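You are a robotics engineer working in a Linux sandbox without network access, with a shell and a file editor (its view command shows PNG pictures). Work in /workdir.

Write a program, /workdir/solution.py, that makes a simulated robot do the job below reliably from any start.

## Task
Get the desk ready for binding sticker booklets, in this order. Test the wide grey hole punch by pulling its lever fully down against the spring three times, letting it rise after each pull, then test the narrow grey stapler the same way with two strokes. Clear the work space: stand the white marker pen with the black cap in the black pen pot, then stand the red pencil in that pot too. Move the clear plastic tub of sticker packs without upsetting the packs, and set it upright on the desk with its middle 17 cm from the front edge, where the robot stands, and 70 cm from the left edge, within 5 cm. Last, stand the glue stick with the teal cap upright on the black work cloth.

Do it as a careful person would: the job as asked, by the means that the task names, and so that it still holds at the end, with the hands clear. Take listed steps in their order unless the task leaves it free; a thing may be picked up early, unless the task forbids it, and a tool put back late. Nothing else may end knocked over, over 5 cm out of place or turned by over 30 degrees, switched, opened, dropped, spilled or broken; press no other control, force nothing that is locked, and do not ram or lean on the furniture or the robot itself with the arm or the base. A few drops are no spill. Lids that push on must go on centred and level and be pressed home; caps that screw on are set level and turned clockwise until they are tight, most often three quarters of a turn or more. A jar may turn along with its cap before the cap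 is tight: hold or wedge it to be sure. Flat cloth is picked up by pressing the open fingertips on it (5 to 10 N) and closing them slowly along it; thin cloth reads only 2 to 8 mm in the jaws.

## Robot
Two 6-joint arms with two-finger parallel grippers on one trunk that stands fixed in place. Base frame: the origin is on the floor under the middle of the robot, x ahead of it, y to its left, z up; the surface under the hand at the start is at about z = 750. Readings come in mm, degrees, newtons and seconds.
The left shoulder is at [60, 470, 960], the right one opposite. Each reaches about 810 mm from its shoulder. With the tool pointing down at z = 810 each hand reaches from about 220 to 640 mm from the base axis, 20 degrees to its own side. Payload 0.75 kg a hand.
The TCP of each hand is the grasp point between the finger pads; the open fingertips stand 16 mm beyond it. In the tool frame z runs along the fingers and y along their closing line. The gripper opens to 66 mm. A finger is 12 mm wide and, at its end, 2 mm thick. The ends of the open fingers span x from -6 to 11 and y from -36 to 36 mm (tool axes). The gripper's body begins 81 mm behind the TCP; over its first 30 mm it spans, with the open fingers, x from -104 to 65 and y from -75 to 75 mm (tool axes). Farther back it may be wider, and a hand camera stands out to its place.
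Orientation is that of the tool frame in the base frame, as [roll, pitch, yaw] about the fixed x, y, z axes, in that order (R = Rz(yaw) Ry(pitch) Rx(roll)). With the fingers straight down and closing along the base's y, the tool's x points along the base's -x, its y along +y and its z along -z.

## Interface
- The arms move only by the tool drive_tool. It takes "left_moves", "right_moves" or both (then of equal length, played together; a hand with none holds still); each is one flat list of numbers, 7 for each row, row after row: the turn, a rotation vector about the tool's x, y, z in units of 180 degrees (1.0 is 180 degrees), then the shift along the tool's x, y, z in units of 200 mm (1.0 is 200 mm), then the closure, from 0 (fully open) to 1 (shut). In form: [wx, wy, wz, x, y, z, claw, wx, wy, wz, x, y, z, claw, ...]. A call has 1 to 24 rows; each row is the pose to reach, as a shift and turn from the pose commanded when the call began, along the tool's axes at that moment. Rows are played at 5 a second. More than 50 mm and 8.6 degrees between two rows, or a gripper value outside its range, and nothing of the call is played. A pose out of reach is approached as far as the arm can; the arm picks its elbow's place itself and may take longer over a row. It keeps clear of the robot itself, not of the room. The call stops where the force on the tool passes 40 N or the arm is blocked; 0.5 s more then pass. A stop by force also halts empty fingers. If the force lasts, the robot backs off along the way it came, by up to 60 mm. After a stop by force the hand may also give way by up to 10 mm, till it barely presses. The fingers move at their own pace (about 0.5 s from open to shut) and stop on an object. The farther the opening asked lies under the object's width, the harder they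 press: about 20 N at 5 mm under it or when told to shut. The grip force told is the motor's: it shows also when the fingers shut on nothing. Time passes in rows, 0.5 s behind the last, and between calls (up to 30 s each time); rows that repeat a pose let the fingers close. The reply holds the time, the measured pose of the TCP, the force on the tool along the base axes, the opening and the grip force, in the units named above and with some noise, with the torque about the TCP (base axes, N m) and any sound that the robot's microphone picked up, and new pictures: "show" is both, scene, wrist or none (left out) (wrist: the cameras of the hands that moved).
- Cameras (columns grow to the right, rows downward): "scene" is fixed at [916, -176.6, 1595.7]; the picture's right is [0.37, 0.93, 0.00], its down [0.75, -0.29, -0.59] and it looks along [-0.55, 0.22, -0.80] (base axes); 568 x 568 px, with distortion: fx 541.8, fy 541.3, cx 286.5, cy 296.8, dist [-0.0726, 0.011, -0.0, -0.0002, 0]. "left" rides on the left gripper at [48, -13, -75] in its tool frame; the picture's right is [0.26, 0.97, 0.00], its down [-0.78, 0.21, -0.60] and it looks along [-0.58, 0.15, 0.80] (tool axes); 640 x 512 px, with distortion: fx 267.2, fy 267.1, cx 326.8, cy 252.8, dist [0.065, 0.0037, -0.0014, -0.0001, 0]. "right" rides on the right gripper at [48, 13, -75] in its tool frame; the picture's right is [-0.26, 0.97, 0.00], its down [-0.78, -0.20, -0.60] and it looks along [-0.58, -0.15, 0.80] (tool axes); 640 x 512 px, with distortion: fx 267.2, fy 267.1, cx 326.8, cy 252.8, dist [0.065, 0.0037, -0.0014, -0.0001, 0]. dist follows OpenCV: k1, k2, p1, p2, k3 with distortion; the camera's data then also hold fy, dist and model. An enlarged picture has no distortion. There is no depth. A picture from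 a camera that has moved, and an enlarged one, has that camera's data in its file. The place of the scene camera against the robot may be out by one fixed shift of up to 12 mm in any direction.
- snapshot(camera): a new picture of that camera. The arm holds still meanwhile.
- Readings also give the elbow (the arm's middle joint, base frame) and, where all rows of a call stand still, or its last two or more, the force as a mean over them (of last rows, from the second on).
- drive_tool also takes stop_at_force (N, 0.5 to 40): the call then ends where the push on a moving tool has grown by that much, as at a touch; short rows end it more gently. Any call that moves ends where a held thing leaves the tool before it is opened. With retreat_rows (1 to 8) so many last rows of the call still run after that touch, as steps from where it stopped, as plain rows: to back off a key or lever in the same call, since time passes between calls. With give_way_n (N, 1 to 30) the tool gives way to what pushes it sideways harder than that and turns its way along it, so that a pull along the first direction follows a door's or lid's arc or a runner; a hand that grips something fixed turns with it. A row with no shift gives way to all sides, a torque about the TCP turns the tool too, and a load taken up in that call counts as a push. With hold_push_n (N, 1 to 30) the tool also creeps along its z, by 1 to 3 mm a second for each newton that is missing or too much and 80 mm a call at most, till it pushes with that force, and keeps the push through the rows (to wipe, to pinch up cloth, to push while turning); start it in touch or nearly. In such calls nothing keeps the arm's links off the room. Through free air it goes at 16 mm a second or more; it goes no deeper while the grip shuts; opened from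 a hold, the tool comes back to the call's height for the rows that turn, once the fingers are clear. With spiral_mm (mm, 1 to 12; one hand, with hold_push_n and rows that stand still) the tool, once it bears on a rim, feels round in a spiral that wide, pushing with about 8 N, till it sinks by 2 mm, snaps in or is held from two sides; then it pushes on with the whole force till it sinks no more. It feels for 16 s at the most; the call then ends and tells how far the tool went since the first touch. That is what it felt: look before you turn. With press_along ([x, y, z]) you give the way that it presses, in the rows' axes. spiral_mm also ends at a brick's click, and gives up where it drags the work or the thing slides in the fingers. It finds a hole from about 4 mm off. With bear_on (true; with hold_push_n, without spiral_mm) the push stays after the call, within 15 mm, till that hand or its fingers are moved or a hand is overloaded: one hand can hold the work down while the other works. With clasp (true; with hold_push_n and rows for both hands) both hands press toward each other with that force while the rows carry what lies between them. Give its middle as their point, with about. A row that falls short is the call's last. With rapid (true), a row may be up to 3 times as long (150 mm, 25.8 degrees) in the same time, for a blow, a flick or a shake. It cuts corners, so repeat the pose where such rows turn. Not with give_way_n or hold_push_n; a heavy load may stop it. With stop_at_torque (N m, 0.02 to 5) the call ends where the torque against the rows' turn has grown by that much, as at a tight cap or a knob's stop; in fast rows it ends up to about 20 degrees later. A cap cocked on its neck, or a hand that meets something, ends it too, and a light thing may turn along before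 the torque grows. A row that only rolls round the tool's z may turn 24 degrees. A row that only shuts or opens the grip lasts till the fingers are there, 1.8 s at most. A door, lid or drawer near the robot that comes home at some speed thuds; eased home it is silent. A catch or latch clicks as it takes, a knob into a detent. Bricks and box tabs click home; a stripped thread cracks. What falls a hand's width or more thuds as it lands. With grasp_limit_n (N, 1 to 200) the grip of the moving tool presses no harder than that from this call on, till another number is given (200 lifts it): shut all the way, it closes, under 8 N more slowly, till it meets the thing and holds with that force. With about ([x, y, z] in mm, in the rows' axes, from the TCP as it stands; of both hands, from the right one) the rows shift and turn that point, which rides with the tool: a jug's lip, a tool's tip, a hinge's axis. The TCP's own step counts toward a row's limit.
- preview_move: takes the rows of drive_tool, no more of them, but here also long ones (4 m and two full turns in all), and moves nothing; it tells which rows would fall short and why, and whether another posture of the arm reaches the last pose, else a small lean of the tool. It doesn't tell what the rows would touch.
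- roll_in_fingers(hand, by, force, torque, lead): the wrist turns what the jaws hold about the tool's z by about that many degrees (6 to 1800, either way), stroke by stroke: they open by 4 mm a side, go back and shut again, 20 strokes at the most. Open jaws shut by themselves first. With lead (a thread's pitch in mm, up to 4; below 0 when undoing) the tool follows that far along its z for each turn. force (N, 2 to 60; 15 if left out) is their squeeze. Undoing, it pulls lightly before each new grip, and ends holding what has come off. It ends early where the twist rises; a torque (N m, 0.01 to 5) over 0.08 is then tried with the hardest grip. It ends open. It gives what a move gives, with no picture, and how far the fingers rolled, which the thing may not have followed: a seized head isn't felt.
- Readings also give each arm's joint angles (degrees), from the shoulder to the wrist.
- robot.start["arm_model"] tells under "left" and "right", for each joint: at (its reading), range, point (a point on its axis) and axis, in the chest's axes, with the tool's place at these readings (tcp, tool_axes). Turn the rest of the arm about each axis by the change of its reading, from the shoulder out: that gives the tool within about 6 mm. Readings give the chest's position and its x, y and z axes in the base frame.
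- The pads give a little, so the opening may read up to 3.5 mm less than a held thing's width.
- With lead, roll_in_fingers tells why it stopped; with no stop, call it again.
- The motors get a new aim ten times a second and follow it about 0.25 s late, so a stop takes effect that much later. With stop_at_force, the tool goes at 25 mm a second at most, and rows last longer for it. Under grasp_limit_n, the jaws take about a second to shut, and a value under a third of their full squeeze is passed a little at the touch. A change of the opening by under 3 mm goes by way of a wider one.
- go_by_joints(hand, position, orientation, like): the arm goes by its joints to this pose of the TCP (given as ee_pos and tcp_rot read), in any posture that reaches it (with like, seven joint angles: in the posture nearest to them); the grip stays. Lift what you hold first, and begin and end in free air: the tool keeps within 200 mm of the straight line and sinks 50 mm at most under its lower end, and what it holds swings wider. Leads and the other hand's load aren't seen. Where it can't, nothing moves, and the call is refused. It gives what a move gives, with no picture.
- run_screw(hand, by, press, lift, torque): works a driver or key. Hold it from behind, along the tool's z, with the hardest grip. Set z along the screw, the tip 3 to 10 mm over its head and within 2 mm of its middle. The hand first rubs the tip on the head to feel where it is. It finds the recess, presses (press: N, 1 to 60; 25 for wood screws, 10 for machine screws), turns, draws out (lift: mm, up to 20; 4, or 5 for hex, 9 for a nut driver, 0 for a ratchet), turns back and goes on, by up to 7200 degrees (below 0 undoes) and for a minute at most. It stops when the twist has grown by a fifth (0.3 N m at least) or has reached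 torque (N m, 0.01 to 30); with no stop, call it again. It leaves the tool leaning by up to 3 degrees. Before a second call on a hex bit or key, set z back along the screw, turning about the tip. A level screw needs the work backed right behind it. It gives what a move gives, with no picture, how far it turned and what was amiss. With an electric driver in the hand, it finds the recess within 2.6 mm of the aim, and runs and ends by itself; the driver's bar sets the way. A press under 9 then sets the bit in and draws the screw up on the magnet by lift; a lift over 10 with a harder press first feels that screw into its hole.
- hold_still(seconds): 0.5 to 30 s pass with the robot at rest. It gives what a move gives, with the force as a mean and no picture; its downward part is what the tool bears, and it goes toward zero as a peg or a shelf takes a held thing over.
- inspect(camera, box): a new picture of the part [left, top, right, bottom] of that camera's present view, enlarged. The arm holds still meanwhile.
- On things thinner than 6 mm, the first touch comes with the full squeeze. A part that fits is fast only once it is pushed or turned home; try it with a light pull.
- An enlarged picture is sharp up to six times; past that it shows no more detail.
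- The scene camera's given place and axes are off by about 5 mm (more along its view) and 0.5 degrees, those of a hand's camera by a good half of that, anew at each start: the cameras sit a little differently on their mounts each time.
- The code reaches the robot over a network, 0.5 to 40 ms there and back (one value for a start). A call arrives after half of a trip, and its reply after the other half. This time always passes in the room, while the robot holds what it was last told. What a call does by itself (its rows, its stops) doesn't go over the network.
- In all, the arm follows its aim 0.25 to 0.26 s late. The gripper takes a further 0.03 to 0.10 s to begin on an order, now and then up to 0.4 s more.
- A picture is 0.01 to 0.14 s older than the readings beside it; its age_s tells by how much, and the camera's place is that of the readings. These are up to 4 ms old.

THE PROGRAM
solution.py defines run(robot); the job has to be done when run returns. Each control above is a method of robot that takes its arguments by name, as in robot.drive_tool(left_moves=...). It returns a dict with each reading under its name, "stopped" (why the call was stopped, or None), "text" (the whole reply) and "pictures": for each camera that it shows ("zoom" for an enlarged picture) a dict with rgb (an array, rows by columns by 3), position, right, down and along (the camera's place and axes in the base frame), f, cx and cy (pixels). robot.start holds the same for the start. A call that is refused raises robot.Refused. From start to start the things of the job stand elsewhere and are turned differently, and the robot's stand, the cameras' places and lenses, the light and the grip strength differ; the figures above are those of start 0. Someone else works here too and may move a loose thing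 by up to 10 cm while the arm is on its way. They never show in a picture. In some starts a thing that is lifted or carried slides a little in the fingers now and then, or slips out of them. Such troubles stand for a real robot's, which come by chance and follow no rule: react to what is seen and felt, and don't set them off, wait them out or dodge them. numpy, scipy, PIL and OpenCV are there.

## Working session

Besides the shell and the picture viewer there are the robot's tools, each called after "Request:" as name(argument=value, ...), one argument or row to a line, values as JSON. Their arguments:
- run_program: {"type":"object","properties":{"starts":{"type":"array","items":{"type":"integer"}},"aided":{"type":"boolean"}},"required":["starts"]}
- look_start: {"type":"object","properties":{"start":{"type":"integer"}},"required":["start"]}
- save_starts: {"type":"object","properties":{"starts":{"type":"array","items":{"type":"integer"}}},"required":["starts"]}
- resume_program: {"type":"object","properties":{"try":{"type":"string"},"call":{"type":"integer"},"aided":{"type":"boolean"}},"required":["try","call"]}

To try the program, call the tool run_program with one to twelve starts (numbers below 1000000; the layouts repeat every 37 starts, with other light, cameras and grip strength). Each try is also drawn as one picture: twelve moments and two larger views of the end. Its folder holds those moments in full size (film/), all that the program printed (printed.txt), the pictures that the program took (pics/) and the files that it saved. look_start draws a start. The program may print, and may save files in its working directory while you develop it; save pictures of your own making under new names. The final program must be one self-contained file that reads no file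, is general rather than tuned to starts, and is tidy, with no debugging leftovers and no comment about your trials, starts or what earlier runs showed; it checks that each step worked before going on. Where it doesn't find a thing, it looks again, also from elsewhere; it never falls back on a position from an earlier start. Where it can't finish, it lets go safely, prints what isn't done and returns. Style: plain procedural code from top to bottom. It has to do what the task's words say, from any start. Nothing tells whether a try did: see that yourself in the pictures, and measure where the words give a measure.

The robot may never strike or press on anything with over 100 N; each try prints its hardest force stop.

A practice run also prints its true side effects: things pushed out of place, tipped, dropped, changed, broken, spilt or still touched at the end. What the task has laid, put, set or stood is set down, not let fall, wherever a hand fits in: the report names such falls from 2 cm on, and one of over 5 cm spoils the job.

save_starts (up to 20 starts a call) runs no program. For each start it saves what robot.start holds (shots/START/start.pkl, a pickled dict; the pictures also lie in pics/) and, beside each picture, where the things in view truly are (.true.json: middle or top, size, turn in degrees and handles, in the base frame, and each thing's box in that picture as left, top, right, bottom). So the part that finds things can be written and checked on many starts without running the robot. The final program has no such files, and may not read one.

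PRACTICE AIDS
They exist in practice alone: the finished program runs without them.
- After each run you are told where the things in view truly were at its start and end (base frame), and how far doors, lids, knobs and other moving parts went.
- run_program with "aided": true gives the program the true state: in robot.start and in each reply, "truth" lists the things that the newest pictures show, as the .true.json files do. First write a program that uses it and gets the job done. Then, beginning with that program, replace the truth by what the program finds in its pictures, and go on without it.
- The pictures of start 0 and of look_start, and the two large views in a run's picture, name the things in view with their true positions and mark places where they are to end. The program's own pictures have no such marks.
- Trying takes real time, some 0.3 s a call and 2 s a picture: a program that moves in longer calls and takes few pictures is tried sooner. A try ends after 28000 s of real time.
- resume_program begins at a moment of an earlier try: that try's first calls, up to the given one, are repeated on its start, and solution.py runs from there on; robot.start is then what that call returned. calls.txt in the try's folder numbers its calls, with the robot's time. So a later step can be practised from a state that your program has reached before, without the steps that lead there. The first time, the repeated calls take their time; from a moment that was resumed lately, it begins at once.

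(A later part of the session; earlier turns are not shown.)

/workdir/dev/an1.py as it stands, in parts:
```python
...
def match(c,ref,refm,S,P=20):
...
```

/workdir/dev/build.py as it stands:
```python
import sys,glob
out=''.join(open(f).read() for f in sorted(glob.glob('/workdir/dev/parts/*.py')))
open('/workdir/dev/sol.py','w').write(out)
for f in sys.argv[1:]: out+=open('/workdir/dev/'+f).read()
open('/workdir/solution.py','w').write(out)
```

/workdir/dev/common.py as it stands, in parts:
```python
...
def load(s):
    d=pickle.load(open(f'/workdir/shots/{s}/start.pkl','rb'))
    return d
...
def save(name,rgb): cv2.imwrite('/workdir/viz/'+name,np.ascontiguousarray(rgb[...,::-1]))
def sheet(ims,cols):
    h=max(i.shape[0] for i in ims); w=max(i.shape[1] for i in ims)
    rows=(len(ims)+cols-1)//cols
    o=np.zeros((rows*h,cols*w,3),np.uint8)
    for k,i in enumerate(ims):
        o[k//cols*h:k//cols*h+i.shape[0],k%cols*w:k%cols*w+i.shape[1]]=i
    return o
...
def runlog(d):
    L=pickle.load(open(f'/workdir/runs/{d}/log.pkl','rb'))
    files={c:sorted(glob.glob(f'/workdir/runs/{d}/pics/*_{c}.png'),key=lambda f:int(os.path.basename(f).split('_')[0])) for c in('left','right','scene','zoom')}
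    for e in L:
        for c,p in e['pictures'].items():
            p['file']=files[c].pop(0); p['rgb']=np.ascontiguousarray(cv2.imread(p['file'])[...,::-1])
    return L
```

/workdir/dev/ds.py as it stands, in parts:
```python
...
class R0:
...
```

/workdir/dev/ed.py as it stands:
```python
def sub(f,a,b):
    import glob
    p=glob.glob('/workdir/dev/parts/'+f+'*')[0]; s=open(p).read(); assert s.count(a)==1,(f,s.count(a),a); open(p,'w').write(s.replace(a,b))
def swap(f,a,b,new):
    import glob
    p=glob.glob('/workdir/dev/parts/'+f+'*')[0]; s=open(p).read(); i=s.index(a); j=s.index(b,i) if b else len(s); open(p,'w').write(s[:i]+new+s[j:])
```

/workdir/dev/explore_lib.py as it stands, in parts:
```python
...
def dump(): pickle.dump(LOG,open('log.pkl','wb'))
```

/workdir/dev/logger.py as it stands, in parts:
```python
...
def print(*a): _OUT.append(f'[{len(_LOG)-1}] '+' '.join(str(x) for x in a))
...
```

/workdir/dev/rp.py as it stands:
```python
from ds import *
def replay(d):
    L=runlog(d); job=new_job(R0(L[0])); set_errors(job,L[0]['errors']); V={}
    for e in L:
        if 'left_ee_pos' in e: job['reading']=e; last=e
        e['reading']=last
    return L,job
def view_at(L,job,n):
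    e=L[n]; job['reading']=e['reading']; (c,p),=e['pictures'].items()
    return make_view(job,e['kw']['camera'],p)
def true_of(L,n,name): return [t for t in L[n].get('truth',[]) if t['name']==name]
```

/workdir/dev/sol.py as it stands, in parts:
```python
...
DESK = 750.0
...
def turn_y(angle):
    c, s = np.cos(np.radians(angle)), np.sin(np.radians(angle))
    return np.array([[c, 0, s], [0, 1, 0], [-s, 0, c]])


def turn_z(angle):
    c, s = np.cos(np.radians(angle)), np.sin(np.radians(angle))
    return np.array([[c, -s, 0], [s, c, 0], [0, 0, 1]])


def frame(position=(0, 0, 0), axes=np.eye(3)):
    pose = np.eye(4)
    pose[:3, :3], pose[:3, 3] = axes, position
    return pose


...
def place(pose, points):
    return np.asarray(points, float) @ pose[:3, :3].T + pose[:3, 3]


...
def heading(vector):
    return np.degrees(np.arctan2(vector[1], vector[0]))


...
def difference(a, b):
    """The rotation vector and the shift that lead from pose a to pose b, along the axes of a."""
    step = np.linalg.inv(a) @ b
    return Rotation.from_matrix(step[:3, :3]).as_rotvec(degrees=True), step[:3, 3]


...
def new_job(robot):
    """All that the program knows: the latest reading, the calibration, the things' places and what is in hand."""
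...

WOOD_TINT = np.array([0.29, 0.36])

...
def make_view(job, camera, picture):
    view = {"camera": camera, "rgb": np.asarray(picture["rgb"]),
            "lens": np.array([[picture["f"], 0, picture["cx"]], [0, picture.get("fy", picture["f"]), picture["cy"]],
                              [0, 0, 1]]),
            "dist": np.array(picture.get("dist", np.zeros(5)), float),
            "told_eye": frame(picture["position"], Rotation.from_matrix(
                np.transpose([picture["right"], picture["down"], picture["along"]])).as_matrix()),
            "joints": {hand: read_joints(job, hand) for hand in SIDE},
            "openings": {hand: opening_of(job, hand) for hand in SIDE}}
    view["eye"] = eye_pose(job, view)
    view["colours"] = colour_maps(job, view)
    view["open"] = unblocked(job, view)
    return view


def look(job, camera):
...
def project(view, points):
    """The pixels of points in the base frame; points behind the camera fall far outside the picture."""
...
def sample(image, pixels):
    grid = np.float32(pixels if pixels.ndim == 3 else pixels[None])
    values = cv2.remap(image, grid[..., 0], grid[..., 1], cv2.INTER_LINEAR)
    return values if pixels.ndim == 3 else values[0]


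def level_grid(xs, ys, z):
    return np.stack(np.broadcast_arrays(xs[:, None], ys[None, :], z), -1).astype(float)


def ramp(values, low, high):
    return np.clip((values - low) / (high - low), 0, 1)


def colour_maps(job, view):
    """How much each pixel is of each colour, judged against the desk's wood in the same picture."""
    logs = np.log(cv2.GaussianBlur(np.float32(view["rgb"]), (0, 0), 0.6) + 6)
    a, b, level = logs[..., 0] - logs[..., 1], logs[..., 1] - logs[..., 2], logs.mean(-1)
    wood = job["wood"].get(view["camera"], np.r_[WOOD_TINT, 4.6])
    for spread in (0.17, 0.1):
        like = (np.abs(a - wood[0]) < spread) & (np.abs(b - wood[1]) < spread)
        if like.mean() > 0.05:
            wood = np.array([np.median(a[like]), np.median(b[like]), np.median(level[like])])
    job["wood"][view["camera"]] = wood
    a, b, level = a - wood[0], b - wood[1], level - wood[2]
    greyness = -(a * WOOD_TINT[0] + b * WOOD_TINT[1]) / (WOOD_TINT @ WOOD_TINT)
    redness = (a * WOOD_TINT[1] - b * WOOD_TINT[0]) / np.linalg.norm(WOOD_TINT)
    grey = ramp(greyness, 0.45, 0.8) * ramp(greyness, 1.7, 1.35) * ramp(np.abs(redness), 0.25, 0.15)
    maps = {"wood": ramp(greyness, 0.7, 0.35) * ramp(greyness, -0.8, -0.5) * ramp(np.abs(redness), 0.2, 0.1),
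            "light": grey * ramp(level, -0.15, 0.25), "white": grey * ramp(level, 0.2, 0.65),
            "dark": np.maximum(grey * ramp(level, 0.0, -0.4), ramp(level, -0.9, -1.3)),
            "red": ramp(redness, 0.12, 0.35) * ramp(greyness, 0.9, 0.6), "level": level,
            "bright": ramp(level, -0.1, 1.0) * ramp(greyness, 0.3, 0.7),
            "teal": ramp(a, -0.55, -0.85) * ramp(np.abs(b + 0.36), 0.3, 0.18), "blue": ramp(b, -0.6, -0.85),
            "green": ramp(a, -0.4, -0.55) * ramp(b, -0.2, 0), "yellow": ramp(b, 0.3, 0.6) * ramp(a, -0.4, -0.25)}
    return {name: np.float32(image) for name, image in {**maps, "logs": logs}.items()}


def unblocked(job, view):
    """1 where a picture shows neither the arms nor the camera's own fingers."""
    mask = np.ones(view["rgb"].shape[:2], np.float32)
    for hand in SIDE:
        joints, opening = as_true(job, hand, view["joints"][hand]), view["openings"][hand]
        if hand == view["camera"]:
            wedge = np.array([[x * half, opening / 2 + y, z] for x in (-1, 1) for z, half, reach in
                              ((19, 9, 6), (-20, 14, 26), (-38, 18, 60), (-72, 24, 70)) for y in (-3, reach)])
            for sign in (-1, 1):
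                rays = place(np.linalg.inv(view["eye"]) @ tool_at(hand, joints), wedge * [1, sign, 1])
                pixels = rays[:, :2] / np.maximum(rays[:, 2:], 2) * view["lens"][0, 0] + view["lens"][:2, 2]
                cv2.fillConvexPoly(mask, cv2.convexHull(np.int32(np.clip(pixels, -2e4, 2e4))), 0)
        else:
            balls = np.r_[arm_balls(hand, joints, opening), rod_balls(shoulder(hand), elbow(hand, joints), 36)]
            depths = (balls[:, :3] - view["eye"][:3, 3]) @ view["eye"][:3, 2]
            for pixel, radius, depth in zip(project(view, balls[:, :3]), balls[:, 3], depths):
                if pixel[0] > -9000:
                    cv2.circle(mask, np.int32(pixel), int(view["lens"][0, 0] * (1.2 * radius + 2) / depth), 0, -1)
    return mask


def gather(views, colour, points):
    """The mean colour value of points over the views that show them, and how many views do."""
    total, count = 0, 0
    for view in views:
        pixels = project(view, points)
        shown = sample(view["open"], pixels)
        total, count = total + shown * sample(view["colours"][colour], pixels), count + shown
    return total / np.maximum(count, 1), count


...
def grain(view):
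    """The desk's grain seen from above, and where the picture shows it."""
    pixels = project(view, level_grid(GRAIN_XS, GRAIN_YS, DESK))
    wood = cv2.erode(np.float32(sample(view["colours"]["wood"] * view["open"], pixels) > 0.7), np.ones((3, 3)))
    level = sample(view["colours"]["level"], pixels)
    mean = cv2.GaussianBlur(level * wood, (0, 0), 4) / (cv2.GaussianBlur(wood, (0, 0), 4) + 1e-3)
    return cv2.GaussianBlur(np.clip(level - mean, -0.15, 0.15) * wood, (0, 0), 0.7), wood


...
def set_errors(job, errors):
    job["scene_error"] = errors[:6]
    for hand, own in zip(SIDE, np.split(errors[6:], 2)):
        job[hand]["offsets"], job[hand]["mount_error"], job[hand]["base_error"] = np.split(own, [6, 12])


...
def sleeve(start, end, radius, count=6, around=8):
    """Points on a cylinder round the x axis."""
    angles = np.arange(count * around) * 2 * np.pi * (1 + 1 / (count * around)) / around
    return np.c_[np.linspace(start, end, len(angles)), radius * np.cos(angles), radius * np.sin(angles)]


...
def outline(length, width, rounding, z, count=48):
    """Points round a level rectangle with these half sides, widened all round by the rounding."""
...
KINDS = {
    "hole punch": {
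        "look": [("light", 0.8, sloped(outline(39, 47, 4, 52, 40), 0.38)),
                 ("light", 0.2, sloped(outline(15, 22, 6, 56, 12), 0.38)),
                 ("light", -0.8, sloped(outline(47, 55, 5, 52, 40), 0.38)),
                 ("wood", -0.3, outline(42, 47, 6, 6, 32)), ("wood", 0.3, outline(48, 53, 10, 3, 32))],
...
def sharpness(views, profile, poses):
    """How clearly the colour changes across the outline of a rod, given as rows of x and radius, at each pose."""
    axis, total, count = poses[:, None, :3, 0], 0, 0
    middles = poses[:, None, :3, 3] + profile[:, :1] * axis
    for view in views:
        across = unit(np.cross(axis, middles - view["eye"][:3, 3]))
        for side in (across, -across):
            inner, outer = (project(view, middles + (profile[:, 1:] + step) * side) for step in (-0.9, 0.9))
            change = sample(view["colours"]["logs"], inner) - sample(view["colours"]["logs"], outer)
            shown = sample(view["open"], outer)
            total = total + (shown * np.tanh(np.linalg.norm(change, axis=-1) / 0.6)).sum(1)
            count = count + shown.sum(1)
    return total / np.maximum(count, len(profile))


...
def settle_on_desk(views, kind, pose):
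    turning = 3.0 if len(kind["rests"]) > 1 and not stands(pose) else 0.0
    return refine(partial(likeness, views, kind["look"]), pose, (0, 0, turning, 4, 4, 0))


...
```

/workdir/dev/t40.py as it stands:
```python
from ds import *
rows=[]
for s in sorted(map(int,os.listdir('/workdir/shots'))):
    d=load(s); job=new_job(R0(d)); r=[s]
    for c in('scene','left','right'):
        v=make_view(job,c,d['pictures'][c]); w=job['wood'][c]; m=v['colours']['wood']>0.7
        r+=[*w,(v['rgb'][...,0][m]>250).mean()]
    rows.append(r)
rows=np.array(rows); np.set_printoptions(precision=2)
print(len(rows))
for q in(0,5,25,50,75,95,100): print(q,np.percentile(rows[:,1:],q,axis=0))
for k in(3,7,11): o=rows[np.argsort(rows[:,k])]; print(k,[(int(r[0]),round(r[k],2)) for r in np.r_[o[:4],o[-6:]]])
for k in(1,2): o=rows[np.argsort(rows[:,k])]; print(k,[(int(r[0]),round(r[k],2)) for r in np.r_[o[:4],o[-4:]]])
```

View /workdir/viz/a.png

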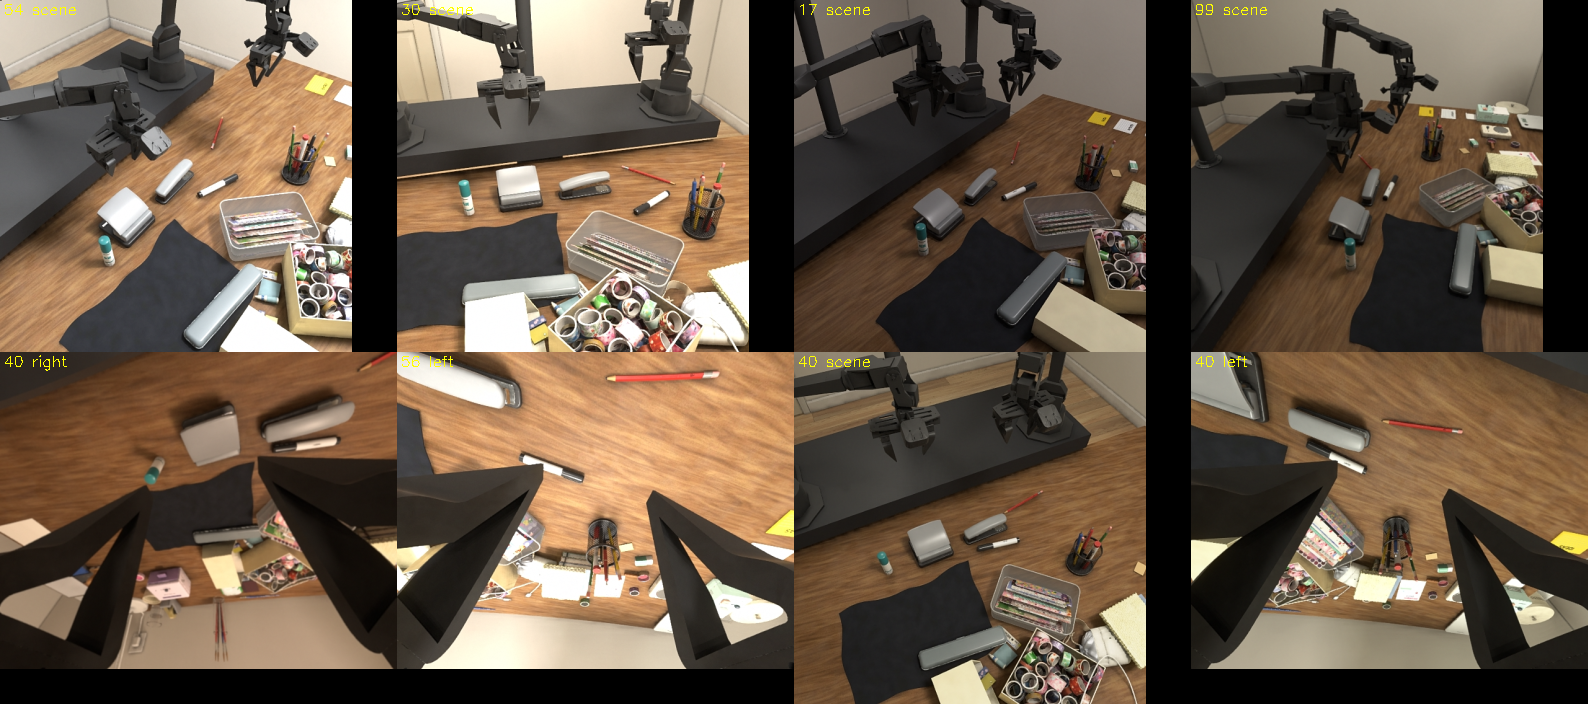

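```bash
cd /workdir/dev; cp -r parts parts_019; cat ed.py; cat > e1.py <<'E'
from ed import sub,swap
sub('40','''    view["colours"] = colour_maps(job, view)
    view["open"] = unblocked(job, view)
''','''    view["open"] = unblocked(job, view)
    view["logs"] = np.log(cv2.GaussianBlur(np.float32(view["rgb"]), (0, 0), 0.6) + 6)
    view["colours"] = colour_maps(job, view)
''')
swap('40','def colour_maps','def unblocked','''def wood_in(job, view, tones):
    """The tint and the level of the desk's wood in a picture. A camera's first guess is taken in front of the robot."""
    if view["camera"] not in job["wood"]:
        pixels = project(view, level_grid(np.arange(200, 480, 8), np.arange(-500, 700, 8), DESK))
        job["wood"][view["camera"]] = np.median(sample(tones, pixels)[sample(view["open"], pixels) > 0], axis=0)
    for spread in (0.14, 0.1):
        like = (np.abs(tones - job["wood"][view["camera"]]) < [spread, spread, 0.9]).all(-1) & (view["open"] > 0)
        if like.mean() > 0.05:
            job["wood"][view["camera"]] = np.median(tones[like], axis=0)
    return job["wood"][view["camera"]]


def colour_maps(job, view):
    """How much each pixel is of each colour, from 0 to 255, judged against the desk's wood in the same picture."""
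    tones = view["logs"] @ np.float32([[1, 0, 1 / 3], [-1, 1, 1 / 3], [0, -1, 1 / 3]])
    wood = wood_in(job, view, tones)
    (a, b, level), white = np.moveaxis(tones - wood, -1, 0), min(0.65, 0.7 * (BRIGHTEST - wood[2]))
    greyness = -(a * WOOD_TINT[0] + b * WOOD_TINT[1]) / (WOOD_TINT @ WOOD_TINT)
    redness = (a * WOOD_TINT[1] - b * WOOD_TINT[0]) / np.linalg.norm(WOOD_TINT)
    grey = ramp(greyness, 0.45, 0.8) * ramp(greyness, 1.7, 1.35) * ramp(np.abs(redness), 0.25, 0.15)
    maps = {"wood": ramp(greyness, 0.7, 0.35) * ramp(greyness, -0.8, -0.5) * ramp(np.abs(redness), 0.2, 0.1),
            "light": grey * ramp(level, -0.15, 0.25), "white": grey * ramp(level, 0.3 * white, white),
            "dark": np.maximum(grey * ramp(level, 0.0, -0.4), ramp(level, -0.9, -1.3)),
            "red": ramp(redness, 0.12, 0.35) * ramp(greyness, 0.9, 0.6),
            "bright": ramp(level, -0.1, 1.5 * white) * ramp(greyness, 0.3, 0.7),
            "teal": ramp(a, -0.55, -0.85) * ramp(np.abs(b + 0.36), 0.3, 0.18), "blue": ramp(b, -0.6, -0.85),
            "green": ramp(a, -0.4, -0.55) * ramp(b, -0.2, 0), "yellow": ramp(b, 0.3, 0.6) * ramp(a, -0.4, -0.25)}
    return {name: np.uint8(255.5 * image) for name, image in maps.items()}


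''')
sub('40','WOOD_TINT = np.array([0.29, 0.36])','WOOD_TINT = np.float32([0.29, 0.36])  # the logarithms of red over green and of green over blue\nBRIGHTEST = np.log(255 + 6)')
sub('40','mask = np.ones(view["rgb"].shape[:2], np.float32)','mask = np.ones(view["rgb"].shape[:2], np.uint8)')
sub('40','''        shown = sample(view["open"], pixels)
        total, count = total + shown * sample(view["colours"][colour], pixels), count + shown
    return total / np.maximum(count, 1), count''','''        shown = np.float32(sample(view["open"], pixels))
        total, count = total + shown * sample(view["colours"][colour], pixels), count + shown
    return total / 255 / np.maximum(count, 1), count''')
sub('40','''view["open"], pixels) > 0.7), np.ones((3, 3)))
    level = sample(view["colours"]["level"], pixels)''','''view["open"], pixels) > 178), np.ones((3, 3)))
    level = sample(view["logs"].mean(-1), pixels)''')
sub('50','''sample(view["colours"]["logs"], inner) - sample(view["colours"]["logs"], outer)''','''sample(view["logs"], inner) - sample(view["logs"], outer)''')
E
python3 e1.py; python3 build.py logger.py; sed -i "s/\['wood'\]>0.7/['wood']>178/" t40.py; python3 t40.py; cat t39.py
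```

```text
def sub(f,a,b):
    import glob
    p=glob.glob('/workdir/dev/parts/'+f+'*')[0]; s=open(p).read(); assert s.count(a)==1,(f,s.count(a),a); open(p,'w').write(s.replace(a,b))
def swap(f,a,b,new):
    import glob
    p=glob.glob('/workdir/dev/parts/'+f+'*')[0]; s=open(p).read(); i=s.index(a); j=s.index(b,i) if b else len(s); open(p,'w').write(s[:i]+new+s[j:])
100
0 [0.23 0.29 4.17 0.   0.22 0.26 4.3  0.   0.14 0.26 4.28 0.  ]
5 [0.25 0.32 4.32 0.   0.24 0.3  4.5  0.   0.24 0.3  4.37 0.  ]
25 [0.29 0.36 4.43 0.   0.27 0.34 4.61 0.   0.28 0.35 4.46 0.  ]
50 [0.31 0.38 4.5  0.   0.3  0.36 4.67 0.   0.3  0.37 4.53 0.  ]
75 [0.32 0.4  4.57 0.   0.32 0.38 4.76 0.   0.32 0.4  4.61 0.  ]
95 [0.35 0.44 4.72 0.   0.34 0.41 4.85 0.   0.35 0.43 4.7  0.  ]
100 [0.41 0.46 4.96 0.   0.38 0.45 5.07 0.03 0.42 0.48 4.76 0.  ]
3 [(17, np.float64(4.17)), (99, np.float64(4.25)), (32, np.float64(4.27)), (46, np.float64(4.3)), (36, np.float64(4.71)), (25, np.float64(4.76)), (96, np.float64(4.77)), (30, np.float64(4.89)), (0, np.float64(4.9)), (54, np.float64(4.96))]
7 [(7, np.float64(4.3)), (8, np.float64(4.44)), (89, np.float64(4.46)), (1, np.float64(4.48)), (90, np.float64(4.85)), (28, np.float64(4.85)), (73, np.float64(4.86)), (67, np.float64(4.91)), (15, np.float64(4.93)), (56, np.float64(5.07))]
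11 [(92, np.float64(4.28)), (85, np.float64(4.3)), (98, np.float64(4.32)), (38, np.float64(4.35)), (20, np.float64(4.7)), (62, np.float64(4.7)), (0, np.float64(4.71)), (30, np.float64(4.71)), (2, np.float64(4.72)), (3, np.float64(4.76))]
1 [(25, np.float64(0.23)), (32, np.float64(0.24)), (11, np.float64(0.25)), (22, np.float64(0.25)), (44, np.float64(0.36)), (7, np.float64(0.37)), (37, np.float64(0.39)), (20, np.float64(0.41))]
2 [(14, np.float64(0.29)), (41, np.float64(0.31)), (68, np.float64(0.31)), (25, np.float64(0.32)), (38, np.float64(0.45)), (85, np.float64(0.45)), (7, np.float64(0.45)), (28, np.float64(0.46))]
from replay import *
import resource,tracemalloc
def hook(G,r):
    def wrap(n):
        f=G[n]
        def g(*a,**k):
        G[n]=g
    for n in('look_round','calibrate','spot_anywhere','find_tub_goal'): wrap(n)
    print('base',resource.getrusage(0).ru_maxrss/1024)
play_log(sys.argv[1],'sol.py',hook,45)
```

```bash
cd /workdir/dev; cat > t41.py <<'E'
from rp import *
np.set_printoptions(precision=2)
for d in sys.argv[1:]:
    L,job=replay(d); out={}
    for e in L[1:330]:
        if e['pictures']:
            v=view_at(L,job,e['n']); c=v['camera']+('z' if 'zoom' in e['pictures'] else ''); out.setdefault(c,[]).append([*job['wood'][v['camera']],(v['colours']['wood']*v['open']>178).mean()])
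    for c,r in out.items(): r=np.array(r); print(d,c,len(r),'min',r.min(0),'med',np.median(r,0),'max',r.max(0))
E
python3 t41.py 019_start23 019_start28 018_start20; python3 - <<'E'
from ds import *
np.set_printoptions(precision=2)
for s in range(100):
    d=load(s); job=new_job(R0(d)); v=make_view(job,'right',d['pictures']['right'])
    if job['wood']['right'][0]<0.2 or job['wood']['right'][0]>0.39: print(s,job['wood'])
E
```

```text
019_start23 scene 10 min [0.32 0.39 4.45 0.32] med [0.32 0.39 4.45 0.32] max [0.32 0.39 4.45 0.32]
019_start23 left 17 min [0.34 0.36 4.4  0.33] med [0.36 0.39 4.54 0.4 ] max [0.38 0.41 4.63 0.52]
019_start23 right 20 min [0.3  0.35 4.51 0.22] med [0.31 0.37 4.7  0.27] max [0.32 0.38 4.82 0.42]
019_start23 scenez 24 min [0.3  0.37 4.55 0.48] med [0.31 0.4  4.65 0.67] max [0.32 0.4  4.7  0.82]
019_start23 rightz 9 min [0.3  0.37 4.75 0.32] med [0.3  0.38 4.78 0.57] max [0.31 0.38 4.92 0.57]
019_start28 scene 9 min [0.34 0.45 4.68 0.39] med [0.34 0.45 4.68 0.39] max [0.34 0.45 4.7  0.39]
019_start28 left 7 min [0.32 0.43 4.71 0.33] med [0.34 0.45 4.81 0.39] max [0.35 0.46 4.87 0.52]
019_start28 right 29 min [0.28 0.39 4.64 0.22] med [0.3  0.41 4.71 0.38] max [0.3  0.43 4.89 0.42]
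019_start28 scenez 23 min [0.34 0.46 4.73 0.55] med [0.34 0.47 4.77 0.68] max [0.34 0.47 4.78 0.71]
018_start20 scene 11 min [0.41 0.42 4.63 0.26] med [0.41 0.42 4.63 0.26] max [0.41 0.42 4.65 0.28]
018_start20 left 17 min [0.3  0.33 4.47 0.21] med [0.31 0.36 4.68 0.38] max [0.33 0.38 4.78 0.5 ]
018_start20 right 16 min [0.22 0.32 4.68 0.18] med [0.24 0.34 4.77 0.3 ] max [0.26 0.36 4.9  0.4 ]
018_start20 scenez 33 min [0.38 0.4  4.7  0.29] med [0.39 0.44 4.91 0.5 ] max [0.41 0.44 4.94 0.73]
018_start20 rightz 11 min [0.23 0.34 4.74 0.23] med [0.24 0.34 4.78 0.31] max [0.24 0.34 4.9  0.5 ]
40 {'right': array([0.42, 0.48, 4.41], dtype=float32)}
60 {'right': array([0.14, 0.26, 4.57], dtype=float32)}
86 {'right': array([0.41, 0.45, 4.51], dtype=float32)}
```

```bash
cd /workdir/dev; python3 - <<'E'
from common import *
L=runlog('019_start28')
for t in L[0]['truth']: print(t)
for e in L[78:90]: print(e['n'],e['call'],e['stack'][-4:],[t['name'] for t in e.get('truth',[])][:12])
E
cat t38.py
```

```text
{'name': 'hole punch lever', 'centre': [330.0, -310.0, 808.0], 'handles': [[303.0, -310.0, 822.0]], 'moves': 'turns', 'axis': [0.0, -1.0, 0.0], 'pivot': [369.0, -310.0, 784.0], 'now': -0.0, 'shut_open': [0.0, 16.0]}
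{'name': 'stapler arm', 'centre': [360.0, -131.0, 791.0], 'handles': [[360.0, -90.0, 806.0]], 'moves': 'turns', 'axis': [-1.0, 0.0, 0.0], 'pivot': [360.0, -189.0, 774.0], 'now': -0.0, 'shut_open': [0.0, 9.0]}
{'name': 'marker pen', 'centre': [474.0, -33.0, 759.0], 'size': [135.0, 20.0, 18.0], 'yaw': 86.0, 'tilt': 0, 'foot_top_z': [750.0, 768.0]}
{'name': 'pencil', 'centre': [285.0, 37.0, 754.0], 'size': [172.0, 8.0, 8.0], 'yaw': 92.0, 'tilt': 0, 'foot_top_z': [750.0, 758.0]}
{'name': 'sticker tub', 'centre': [639.0, -123.0, 783.0], 'size': [219.0, 148.0, 66.0], 'yaw': -135.0, 'tilt': 0, 'foot_top_z': [750.0, 816.0]}
{'name': 'desk front strip', 'top': [275.0, -150.0, 750.0], 'size': [1500.0, 230.0], 'yaw': -90.0}
{'name': 'glue stick', 'centre': [342.0, -427.0, 798.0], 'size': [25.0, 24.0, 97.0], 'yaw': 80.0, 'tilt': 0, 'foot_top_z': [750.0, 847.0]}
{'name': 'work cloth', 'centre': [567.0, -439.0, 751.0], 'corners': [[690.0, -245.0, 751.0], [428.0, -223.0, 753.0], [428.0, -624.0, 754.0], [692.0, -643.0, 751.0]], 'top_z': 755.0}
{'name': 'hole punch', 'centre': [340.0, -310.0, 769.0], 'size': [115.0, 105.0, 38.0], 'yaw': -90.0, 'tilt': 0, 'foot_top_z': [750.0, 788.0]}
{'name': 'stapler', 'centre': [360.0, -130.0, 766.0], 'size': [150.0, 38.0, 32.0], 'yaw': -90.0, 'tilt': 0, 'foot_top_z': [750.0, 782.0]}
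{'name': 'pencil', 'centre': [543.0, 227.0, 839.0], 'size': [172.0, 8.0, 8.0], 'yaw': 73.0, 'tilt': 83, 'foot_top_z': [753.0, 925.0]}
{'name': 'marker pen', 'centre': [536.0, 257.0, 821.0], 'size': [135.0, 20.0, 18.0], 'yaw': 118.0, 'tilt': 90, 'foot_top_z': [754.0, 889.0]}
{'name': 'pen', 'centre': [573.0, 237.0, 825.0], 'size': [142.0, 12.0, 10.0], 'yaw': 131.0, 'tilt': 83, 'foot_top_z': [753.0, 896.0]}
{'name': 'pen', 'centre': [535.0, 280.0, 825.0], 'size': [142.0, 12.0, 10.0], 'yaw': -53.0, 'tilt': 91, 'foot_top_z': [753.0, 896.0]}
{'name': 'pond sticker pack', 'centre': [610.0, -79.0, 769.0], 'size': [150.0, 41.0, 1.0], 'yaw': -135.0, 'tilt': 45, 'foot_top_z': [754.0, 784.0]}
{'name': 'lilac sticker pack', 'centre': [610.0, -82.0, 768.0], 'size': [140.0, 43.0, 1.0], 'yaw': -135.0, 'tilt': 44, 'foot_top_z': [753.0, 784.0]}
78 drive_tool ['approach', 'travel', 'follow', 'play'] ['hole punch lever', 'stapler arm', 'marker pen', 'pen pot', 'pencil', 'sticker tub', 'desk front strip', 'glue stick', 'work cloth', 'stapler', 'hole punch', 'checked sticker pack']
79 snapshot ['test_lever', 'approach', 'close_views', 'look'] ['hole punch lever', 'stapler arm', 'marker pen', 'pencil', 'sticker tub', 'desk front strip', 'glue stick', 'work cloth', 'stapler', 'hole punch', 'checked sticker pack', 'pond sticker pack']
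80 inspect ['test_lever', 'approach', 'close_views', 'zoom'] ['hole punch lever', 'stapler arm', 'marker pen', 'pencil', 'sticker tub', 'desk front strip', 'glue stick', 'work cloth', 'stapler', 'hole punch', 'checked sticker pack', 'pond sticker pack']
81 drive_tool ['approach', 'travel', 'follow', 'play'] ['hole punch lever', 'stapler arm', 'marker pen', 'pencil', 'sticker tub', 'desk front strip', 'glue stick', 'work cloth', 'stapler', 'hole punch', 'checked sticker pack', 'star sticker book']
82 snapshot ['test_lever', 'approach', 'close_views', 'look'] ['hole punch lever', 'stapler arm', 'marker pen', 'pencil', 'sticker tub', 'desk front strip', 'glue stick', 'work cloth', 'stapler', 'hole punch', 'checked sticker pack', 'rosebud sticker pack']
83 inspect ['test_lever', 'approach', 'close_views', 'zoom'] ['hole punch lever', 'stapler arm', 'marker pen', 'pencil', 'sticker tub', 'desk front strip', 'glue stick', 'work cloth', 'stapler', 'hole punch', 'checked sticker pack', 'rosebud sticker pack']
84 drive_tool ['approach', 'travel', 'follow', 'play'] ['hole punch lever', 'stapler arm', 'marker pen', 'pencil', 'sticker tub', 'desk front strip', 'glue stick', 'work cloth', 'stapler', 'hole punch', 'checked sticker pack', 'lilac sticker pack']
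85 snapshot ['test_lever', 'approach', 'close_views', 'look'] ['hole punch lever', 'stapler arm', 'marker pen', 'pencil', 'sticker tub', 'desk front strip', 'glue stick', 'work cloth', 'stapler', 'hole punch', 'checked sticker pack', 'lilac sticker pack']
86 inspect ['test_lever', 'approach', 'close_views', 'zoom'] ['hole punch lever', 'stapler arm', 'marker pen', 'pencil', 'sticker tub', 'desk front strip', 'glue stick', 'work cloth', 'stapler', 'hole punch', 'checked sticker pack', 'lilac sticker pack']
87 drive_tool ['test_lever', 'move', 'follow', 'play'] ['hole punch lever', 'stapler arm', 'marker pen', 'pencil', 'sticker tub', 'desk front strip', 'glue stick', 'work cloth', 'stapler', 'hole punch', 'checked sticker pack', 'lilac sticker pack']
88 snapshot ['test_lever', 'last_look', 'close_views', 'look'] ['hole punch lever', 'stapler arm', 'marker pen', 'pencil', 'sticker tub', 'desk front strip', 'glue stick', 'work cloth', 'stapler', 'hole punch', 'checked sticker pack', 'lilac sticker pack']
89 inspect ['test_lever', 'last_look', 'close_views', 'zoom'] ['hole punch lever', 'stapler arm', 'marker pen', 'pencil', 'sticker tub', 'desk front strip', 'glue stick', 'work cloth', 'stapler', 'hole punch', 'checked sticker pack', 'lilac sticker pack']
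from rp import *
for d in sys.argv[1:]:
    L,job=replay(d); views=[view_at(L,job,e['n']) for e in L if 'look_round' in e['stack'] and e['pictures']][:14]; o=d; del L
    for n in('marker','pencil','glue stick'):
        k=KINDS[n]; assert spot_anywhere(job,n,views); p=where(job,n); f=likeness(views,k['look'],p[None])[0]
        W=[]
        for v in views:
            m=np.ones(v['open'].shape,np.float32); b=carry_balls(p,rod_shape(n))
            for px,dep in zip(project(v,b[:,:3]),(b[:,:3]-v['eye'][:3,3])@v['eye'][:3,2]):
                if px[0]>-9000: cv2.circle(m,np.int32(px),int(v['lens'][0,0]*(k['radius']*1.6+4)/dep)+1,0,-1)
            W.append({**v,'colours':{c:(im*m if c!='wood' else im*m+1-m) for c,im in v['colours'].items() if c!='logs'}})
        g=max(settle_on_desk(W,k,q)[1] for R in(W[:1],W) for q in search(R,k,*WORK_SPACE))
        o+=' | %s true %.2f absent %.2f (least %.2f)'%(n,f,g,k['least'])
    print(o,flush=True)
```

```bash
cd /workdir/dev; cat > sets.py <<'E'
from ds import *
import glob
def light_log(d):
    L=pickle.load(open(f'/workdir/runs/{d}/log.pkl','rb'))
    files={c:sorted(glob.glob(f'/workdir/runs/{d}/pics/*_{c}.png'),key=lambda f:int(os.path.basename(f).split('_')[0])) for c in('left','right','scene','zoom')}
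    for e in L:
        if 'left_ee_pos' in e: last=e
        e['reading']=last
        for c,p in e['pictures'].items(): p['file']=files[c].pop(0)
    job=new_job(R0(L[0])); set_errors(job,L[0]['errors'])
    return L,job
def get(L,job,n):
    e=L[n]; job['reading']=e['reading']; (c,p),=e['pictures'].items()
    return make_view(job,e['kw']['camera'],{**p,'rgb':np.ascontiguousarray(cv2.imread(p['file'])[...,::-1])})
TN={'marker':'marker pen','tub':'sticker tub'}
def truth_at(L,n,name):
    for e in L[n::-1]:
        T=e.get('truth',[])
        for t in T:
            if t['name']==TN.get(name,name) and 'centre' in t:
                if name in('marker','pencil') and t['tilt']>20: continue
                c=np.array(t['centre'])
                if name in('stapler','hole punch'):
                    a=[u for u in T if u['name'] in(name+' arm',name+' lever')]
                    if not a: continue
                    h=heading(np.array(a[0]['handles'][0])-a[0]['pivot']); y=t['yaw']+90*round((h-t['yaw'])/90)
                    return [frame((*c[:2],DESK),turn_z(y))]
                if name=='glue stick' and t['tilt']<20: return [frame((*c[:2],DESK+48.5),turn_y(-90))]
                z=KINDS[name]['rests'][-1][2,3]
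                return [frame((*c[:2],z),turn_z(t['yaw']+k)) for k in(0,180)]
RUNS=[os.path.basename(d) for p in('017','018','019') for d in sorted(glob.glob(f'/workdir/runs/{p}_*')) if os.path.exists(d+'/log.pkl')]
def survey_ns(L): return [e['n'] for e in L[:60] if 'look_round' in e['stack'] and e['pictures']][:14]
def close_ns(L):
    out=[]
    for e in L[:420]:
        if e['call']=='snapshot' and 'close_views' in e['stack']:
            out.append((e['stack'][-3],[e['n']]+([e['n']+1] if L[e['n']+1]['call']=='inspect' else [])))
    return out
def close_sets(d,L):
    import re
    fits={}
    for l in open(f'/workdir/runs/{d}/out.txt'):
        m=re.match(r"\[(\d+)\] fit \['(.*?)'\]",l)
        if m: fits.setdefault(int(m[1]),m[2])
    return [(fits[ns[-1]],why,ns) for why,ns in close_ns(L) if ns[-1] in fits]
E
cat > t42.py <<'E'
from sets import *
xs,ys,zs=np.arange(-100,101,2.),np.arange(-40,41,2.),np.arange(0,76,2.)
P=np.stack(np.meshgrid(xs,ys,zs,indexing='ij'),-1); S={c:0 for c in('wood','light','dark')}; N=0
for d in RUNS:
    L,job=light_log(d); ns=survey_ns(L); sets=[ns]+[n for nm,w,n in close_sets(d,L) if nm=='stapler'][:2]
    for ns in sets:
        V=[get(L,job,n) for n in ns]; T=truth_at(L,ns[-1],'stapler')[0]
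        for c in S: S[c]=S[c]+gather(V,c,place(T,P.reshape(len(xs),-1,3)))[0].reshape(P.shape[:3])
        N+=1
S={c:v/N for c,v in S.items()}; pickle.dump((xs,ys,zs,S),open('vox.pkl','wb'))
ims=[]
for c in S:
    for im in(S[c][:,20].T[::-1],S[c][:,:,2].T,S[c][:,:,5].T): ims.append(cv2.applyColorMap(cv2.resize(np.uint8(im*255),None,fx=5,fy=5,interpolation=0),cv2.COLORMAP_TURBO)[...,::-1])
save('a.png',sheet(ims,3))
E
time python3 t42.py
```

```text
real	0m58.243s
user	0m58.387s
sys	0m3.210s
```

View /workdir/viz/a.png

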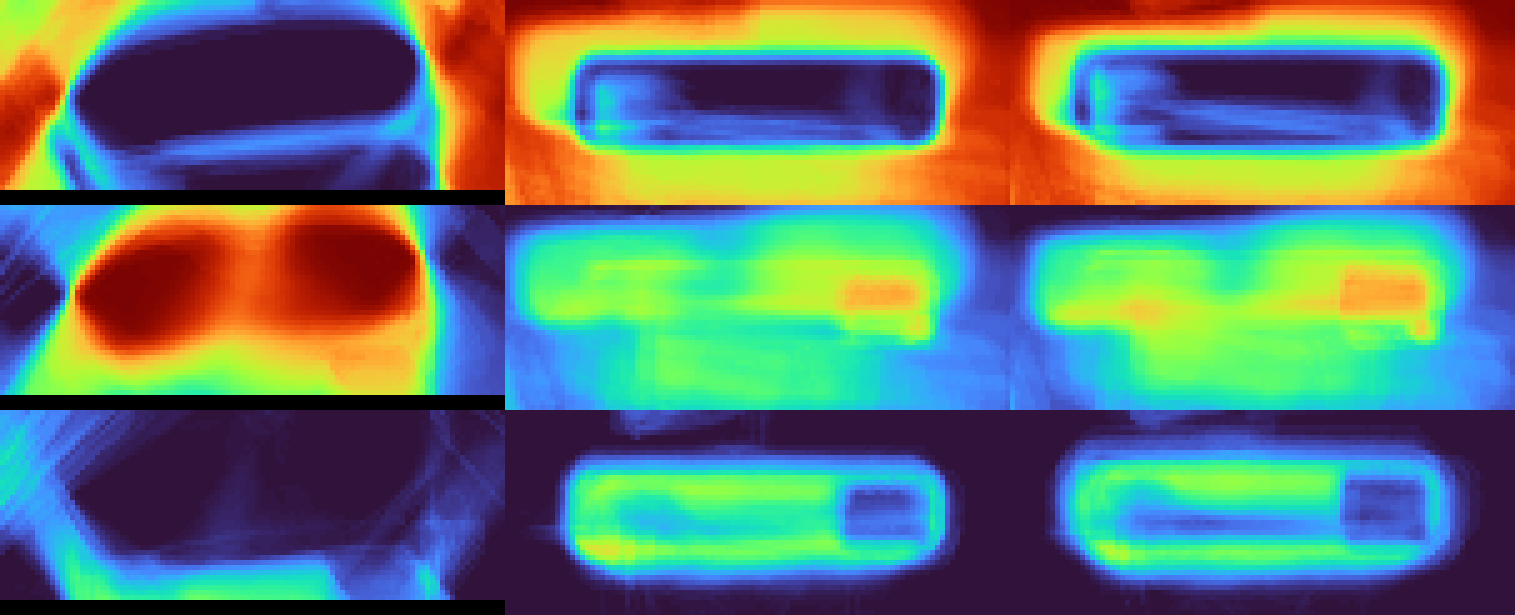

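```bash
cd /workdir/dev; cat > t43.py <<'E'
from sets import *
np.set_printoptions(precision=2)
base=KINDS['stapler']['look']
anvil=outline(13,6,3,10,20)+[50,0,0]
arm=lambda p:p@turn_y(-6).T+[0,0,47]
looks={'old':base,
 'anvil':base+[('dark',-0.4,anvil),('dark',0.4,anvil*[-1,1,1])],
 'anvil2':base+[('dark',-0.4,anvil),('dark',0.4,anvil*[-1,1,1]),('light',0.2,anvil),('light',-0.2,anvil*[-1,1,1])],
 'anvil3':[('light',1.0,arm(sleeve(-66,60,9,5))),('light',-0.6,arm(sleeve(-66,60,24,5))),('light',-0.2,arm(np.r_[sleeve(-86,-75,6,1),sleeve(70,80,6,1)])),*base[3:],('dark',-0.4,anvil),('dark',0.4,anvil*[-1,1,1])]}
R={k:[] for k in looks}
for d in RUNS:
    L,job=light_log(d); ns=survey_ns(L); sets=[('survey',ns),('scene',ns[:1])]+[(w,n) for nm,w,n in close_sets(d,L) if nm=='stapler'][:4]
    for w,ns in sets:
        V=[get(L,job,n) for n in ns]; T=truth_at(L,ns[-1],'stapler')[0]
        for k,lk in looks.items():
            kind={**KINDS['stapler'],'look':lk}
            p,f=settle_on_desk(V,kind,T); g=max(settle_on_desk(V,kind,T@frame((s,0,0),turn_z(180)))[1] for s in(0,-7))
            t,s=difference(T,p); R[k].append((w,f,f-g,s[0],s[1],t[2],d))
for k,r in R.items():
    for w in('survey','scene','approach','last_look'):
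        a=np.array([x[1:6] for x in r if x[0]==w]); print(k,w,len(a),'fit',np.percentile(a[:,0],[0,50]),'margin',np.percentile(a[:,1],[0,10,50]),'dx',np.percentile(a[:,2],[0,50,100]),'dy',np.abs(a[:,3]).max().round(1),'yaw',np.abs(a[:,4]).max().round(1))
E
time python3 t43.py
```

```text
old survey 25 fit [0.85 0.89] margin [0.05 0.06 0.07] dx [-2.1   2.43  9.28] dy 4.9 yaw 2.2
old scene 25 fit [0.85 0.89] margin [0.02 0.04 0.08] dx [-2.39  2.76 11.08] dy 5.4 yaw 3.4
old approach 27 fit [0.81 0.87] margin [-0.01  0.03  0.05] dx [-2.9   0.65  9.02] dy 7.7 yaw 4.2
old last_look 25 fit [0.75 0.85] margin [-0.02  0.02  0.05] dx [-2.15  1.45  9.74] dy 5.9 yaw 3.1
anvil survey 25 fit [0.88 0.96] margin [0.03 0.13 0.23] dx [-4.24  0.37  5.65] dy 5.2 yaw 3.3
anvil scene 25 fit [0.89 1.07] margin [0.02 0.19 0.33] dx [-3.6   1.3   8.68] dy 5.9 yaw 8.3
anvil approach 27 fit [0.87 0.95] margin [0.02 0.08 0.16] dx [-2.72 -0.1   7.92] dy 7.7 yaw 5.4
anvil last_look 25 fit [0.81 0.93] margin [0.01 0.12 0.19] dx [-2.24  1.32  5.95] dy 6.7 yaw 3.1
anvil2 survey 25 fit [0.85 0.99] margin [-0.01  0.11  0.26] dx [-4.31  0.26  5.35] dy 5.2 yaw 6.7
anvil2 scene 25 fit [0.89 1.17] margin [-0.1   0.2   0.36] dx [-4.29  0.41  6.31] dy 6.0 yaw 10.0
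anvil2 approach 27 fit [0.89 0.96] margin [-0.01  0.03  0.17] dx [-2.74 -0.09  6.4 ] dy 8.1 yaw 5.5
anvil2 last_look 25 fit [0.83 0.98] margin [0.02 0.12 0.26] dx [-2.07  0.82  6.23] dy 7.6 yaw 3.1
anvil3 survey 25 fit [0.91 1.  ] margin [0.06 0.16 0.25] dx [-4.36 -0.    4.71] dy 4.9 yaw 2.9
anvil3 scene 25 fit [0.89 1.08] margin [0.03 0.19 0.37] dx [-5.58 -0.37  5.05] dy 5.9 yaw 9.6
anvil3 approach 27 fit [0.88 0.96] margin [0.02 0.09 0.18] dx [-6.04 -1.29  6.18] dy 8.1 yaw 5.4
anvil3 last_look 25 fit [0.82 0.95] margin [0.05 0.13 0.22] dx [-5.31 -1.43  6.08] dy 5.8 yaw 4.1
real	4m59.035s
user	4m58.127s
sys	0m0.860s
```

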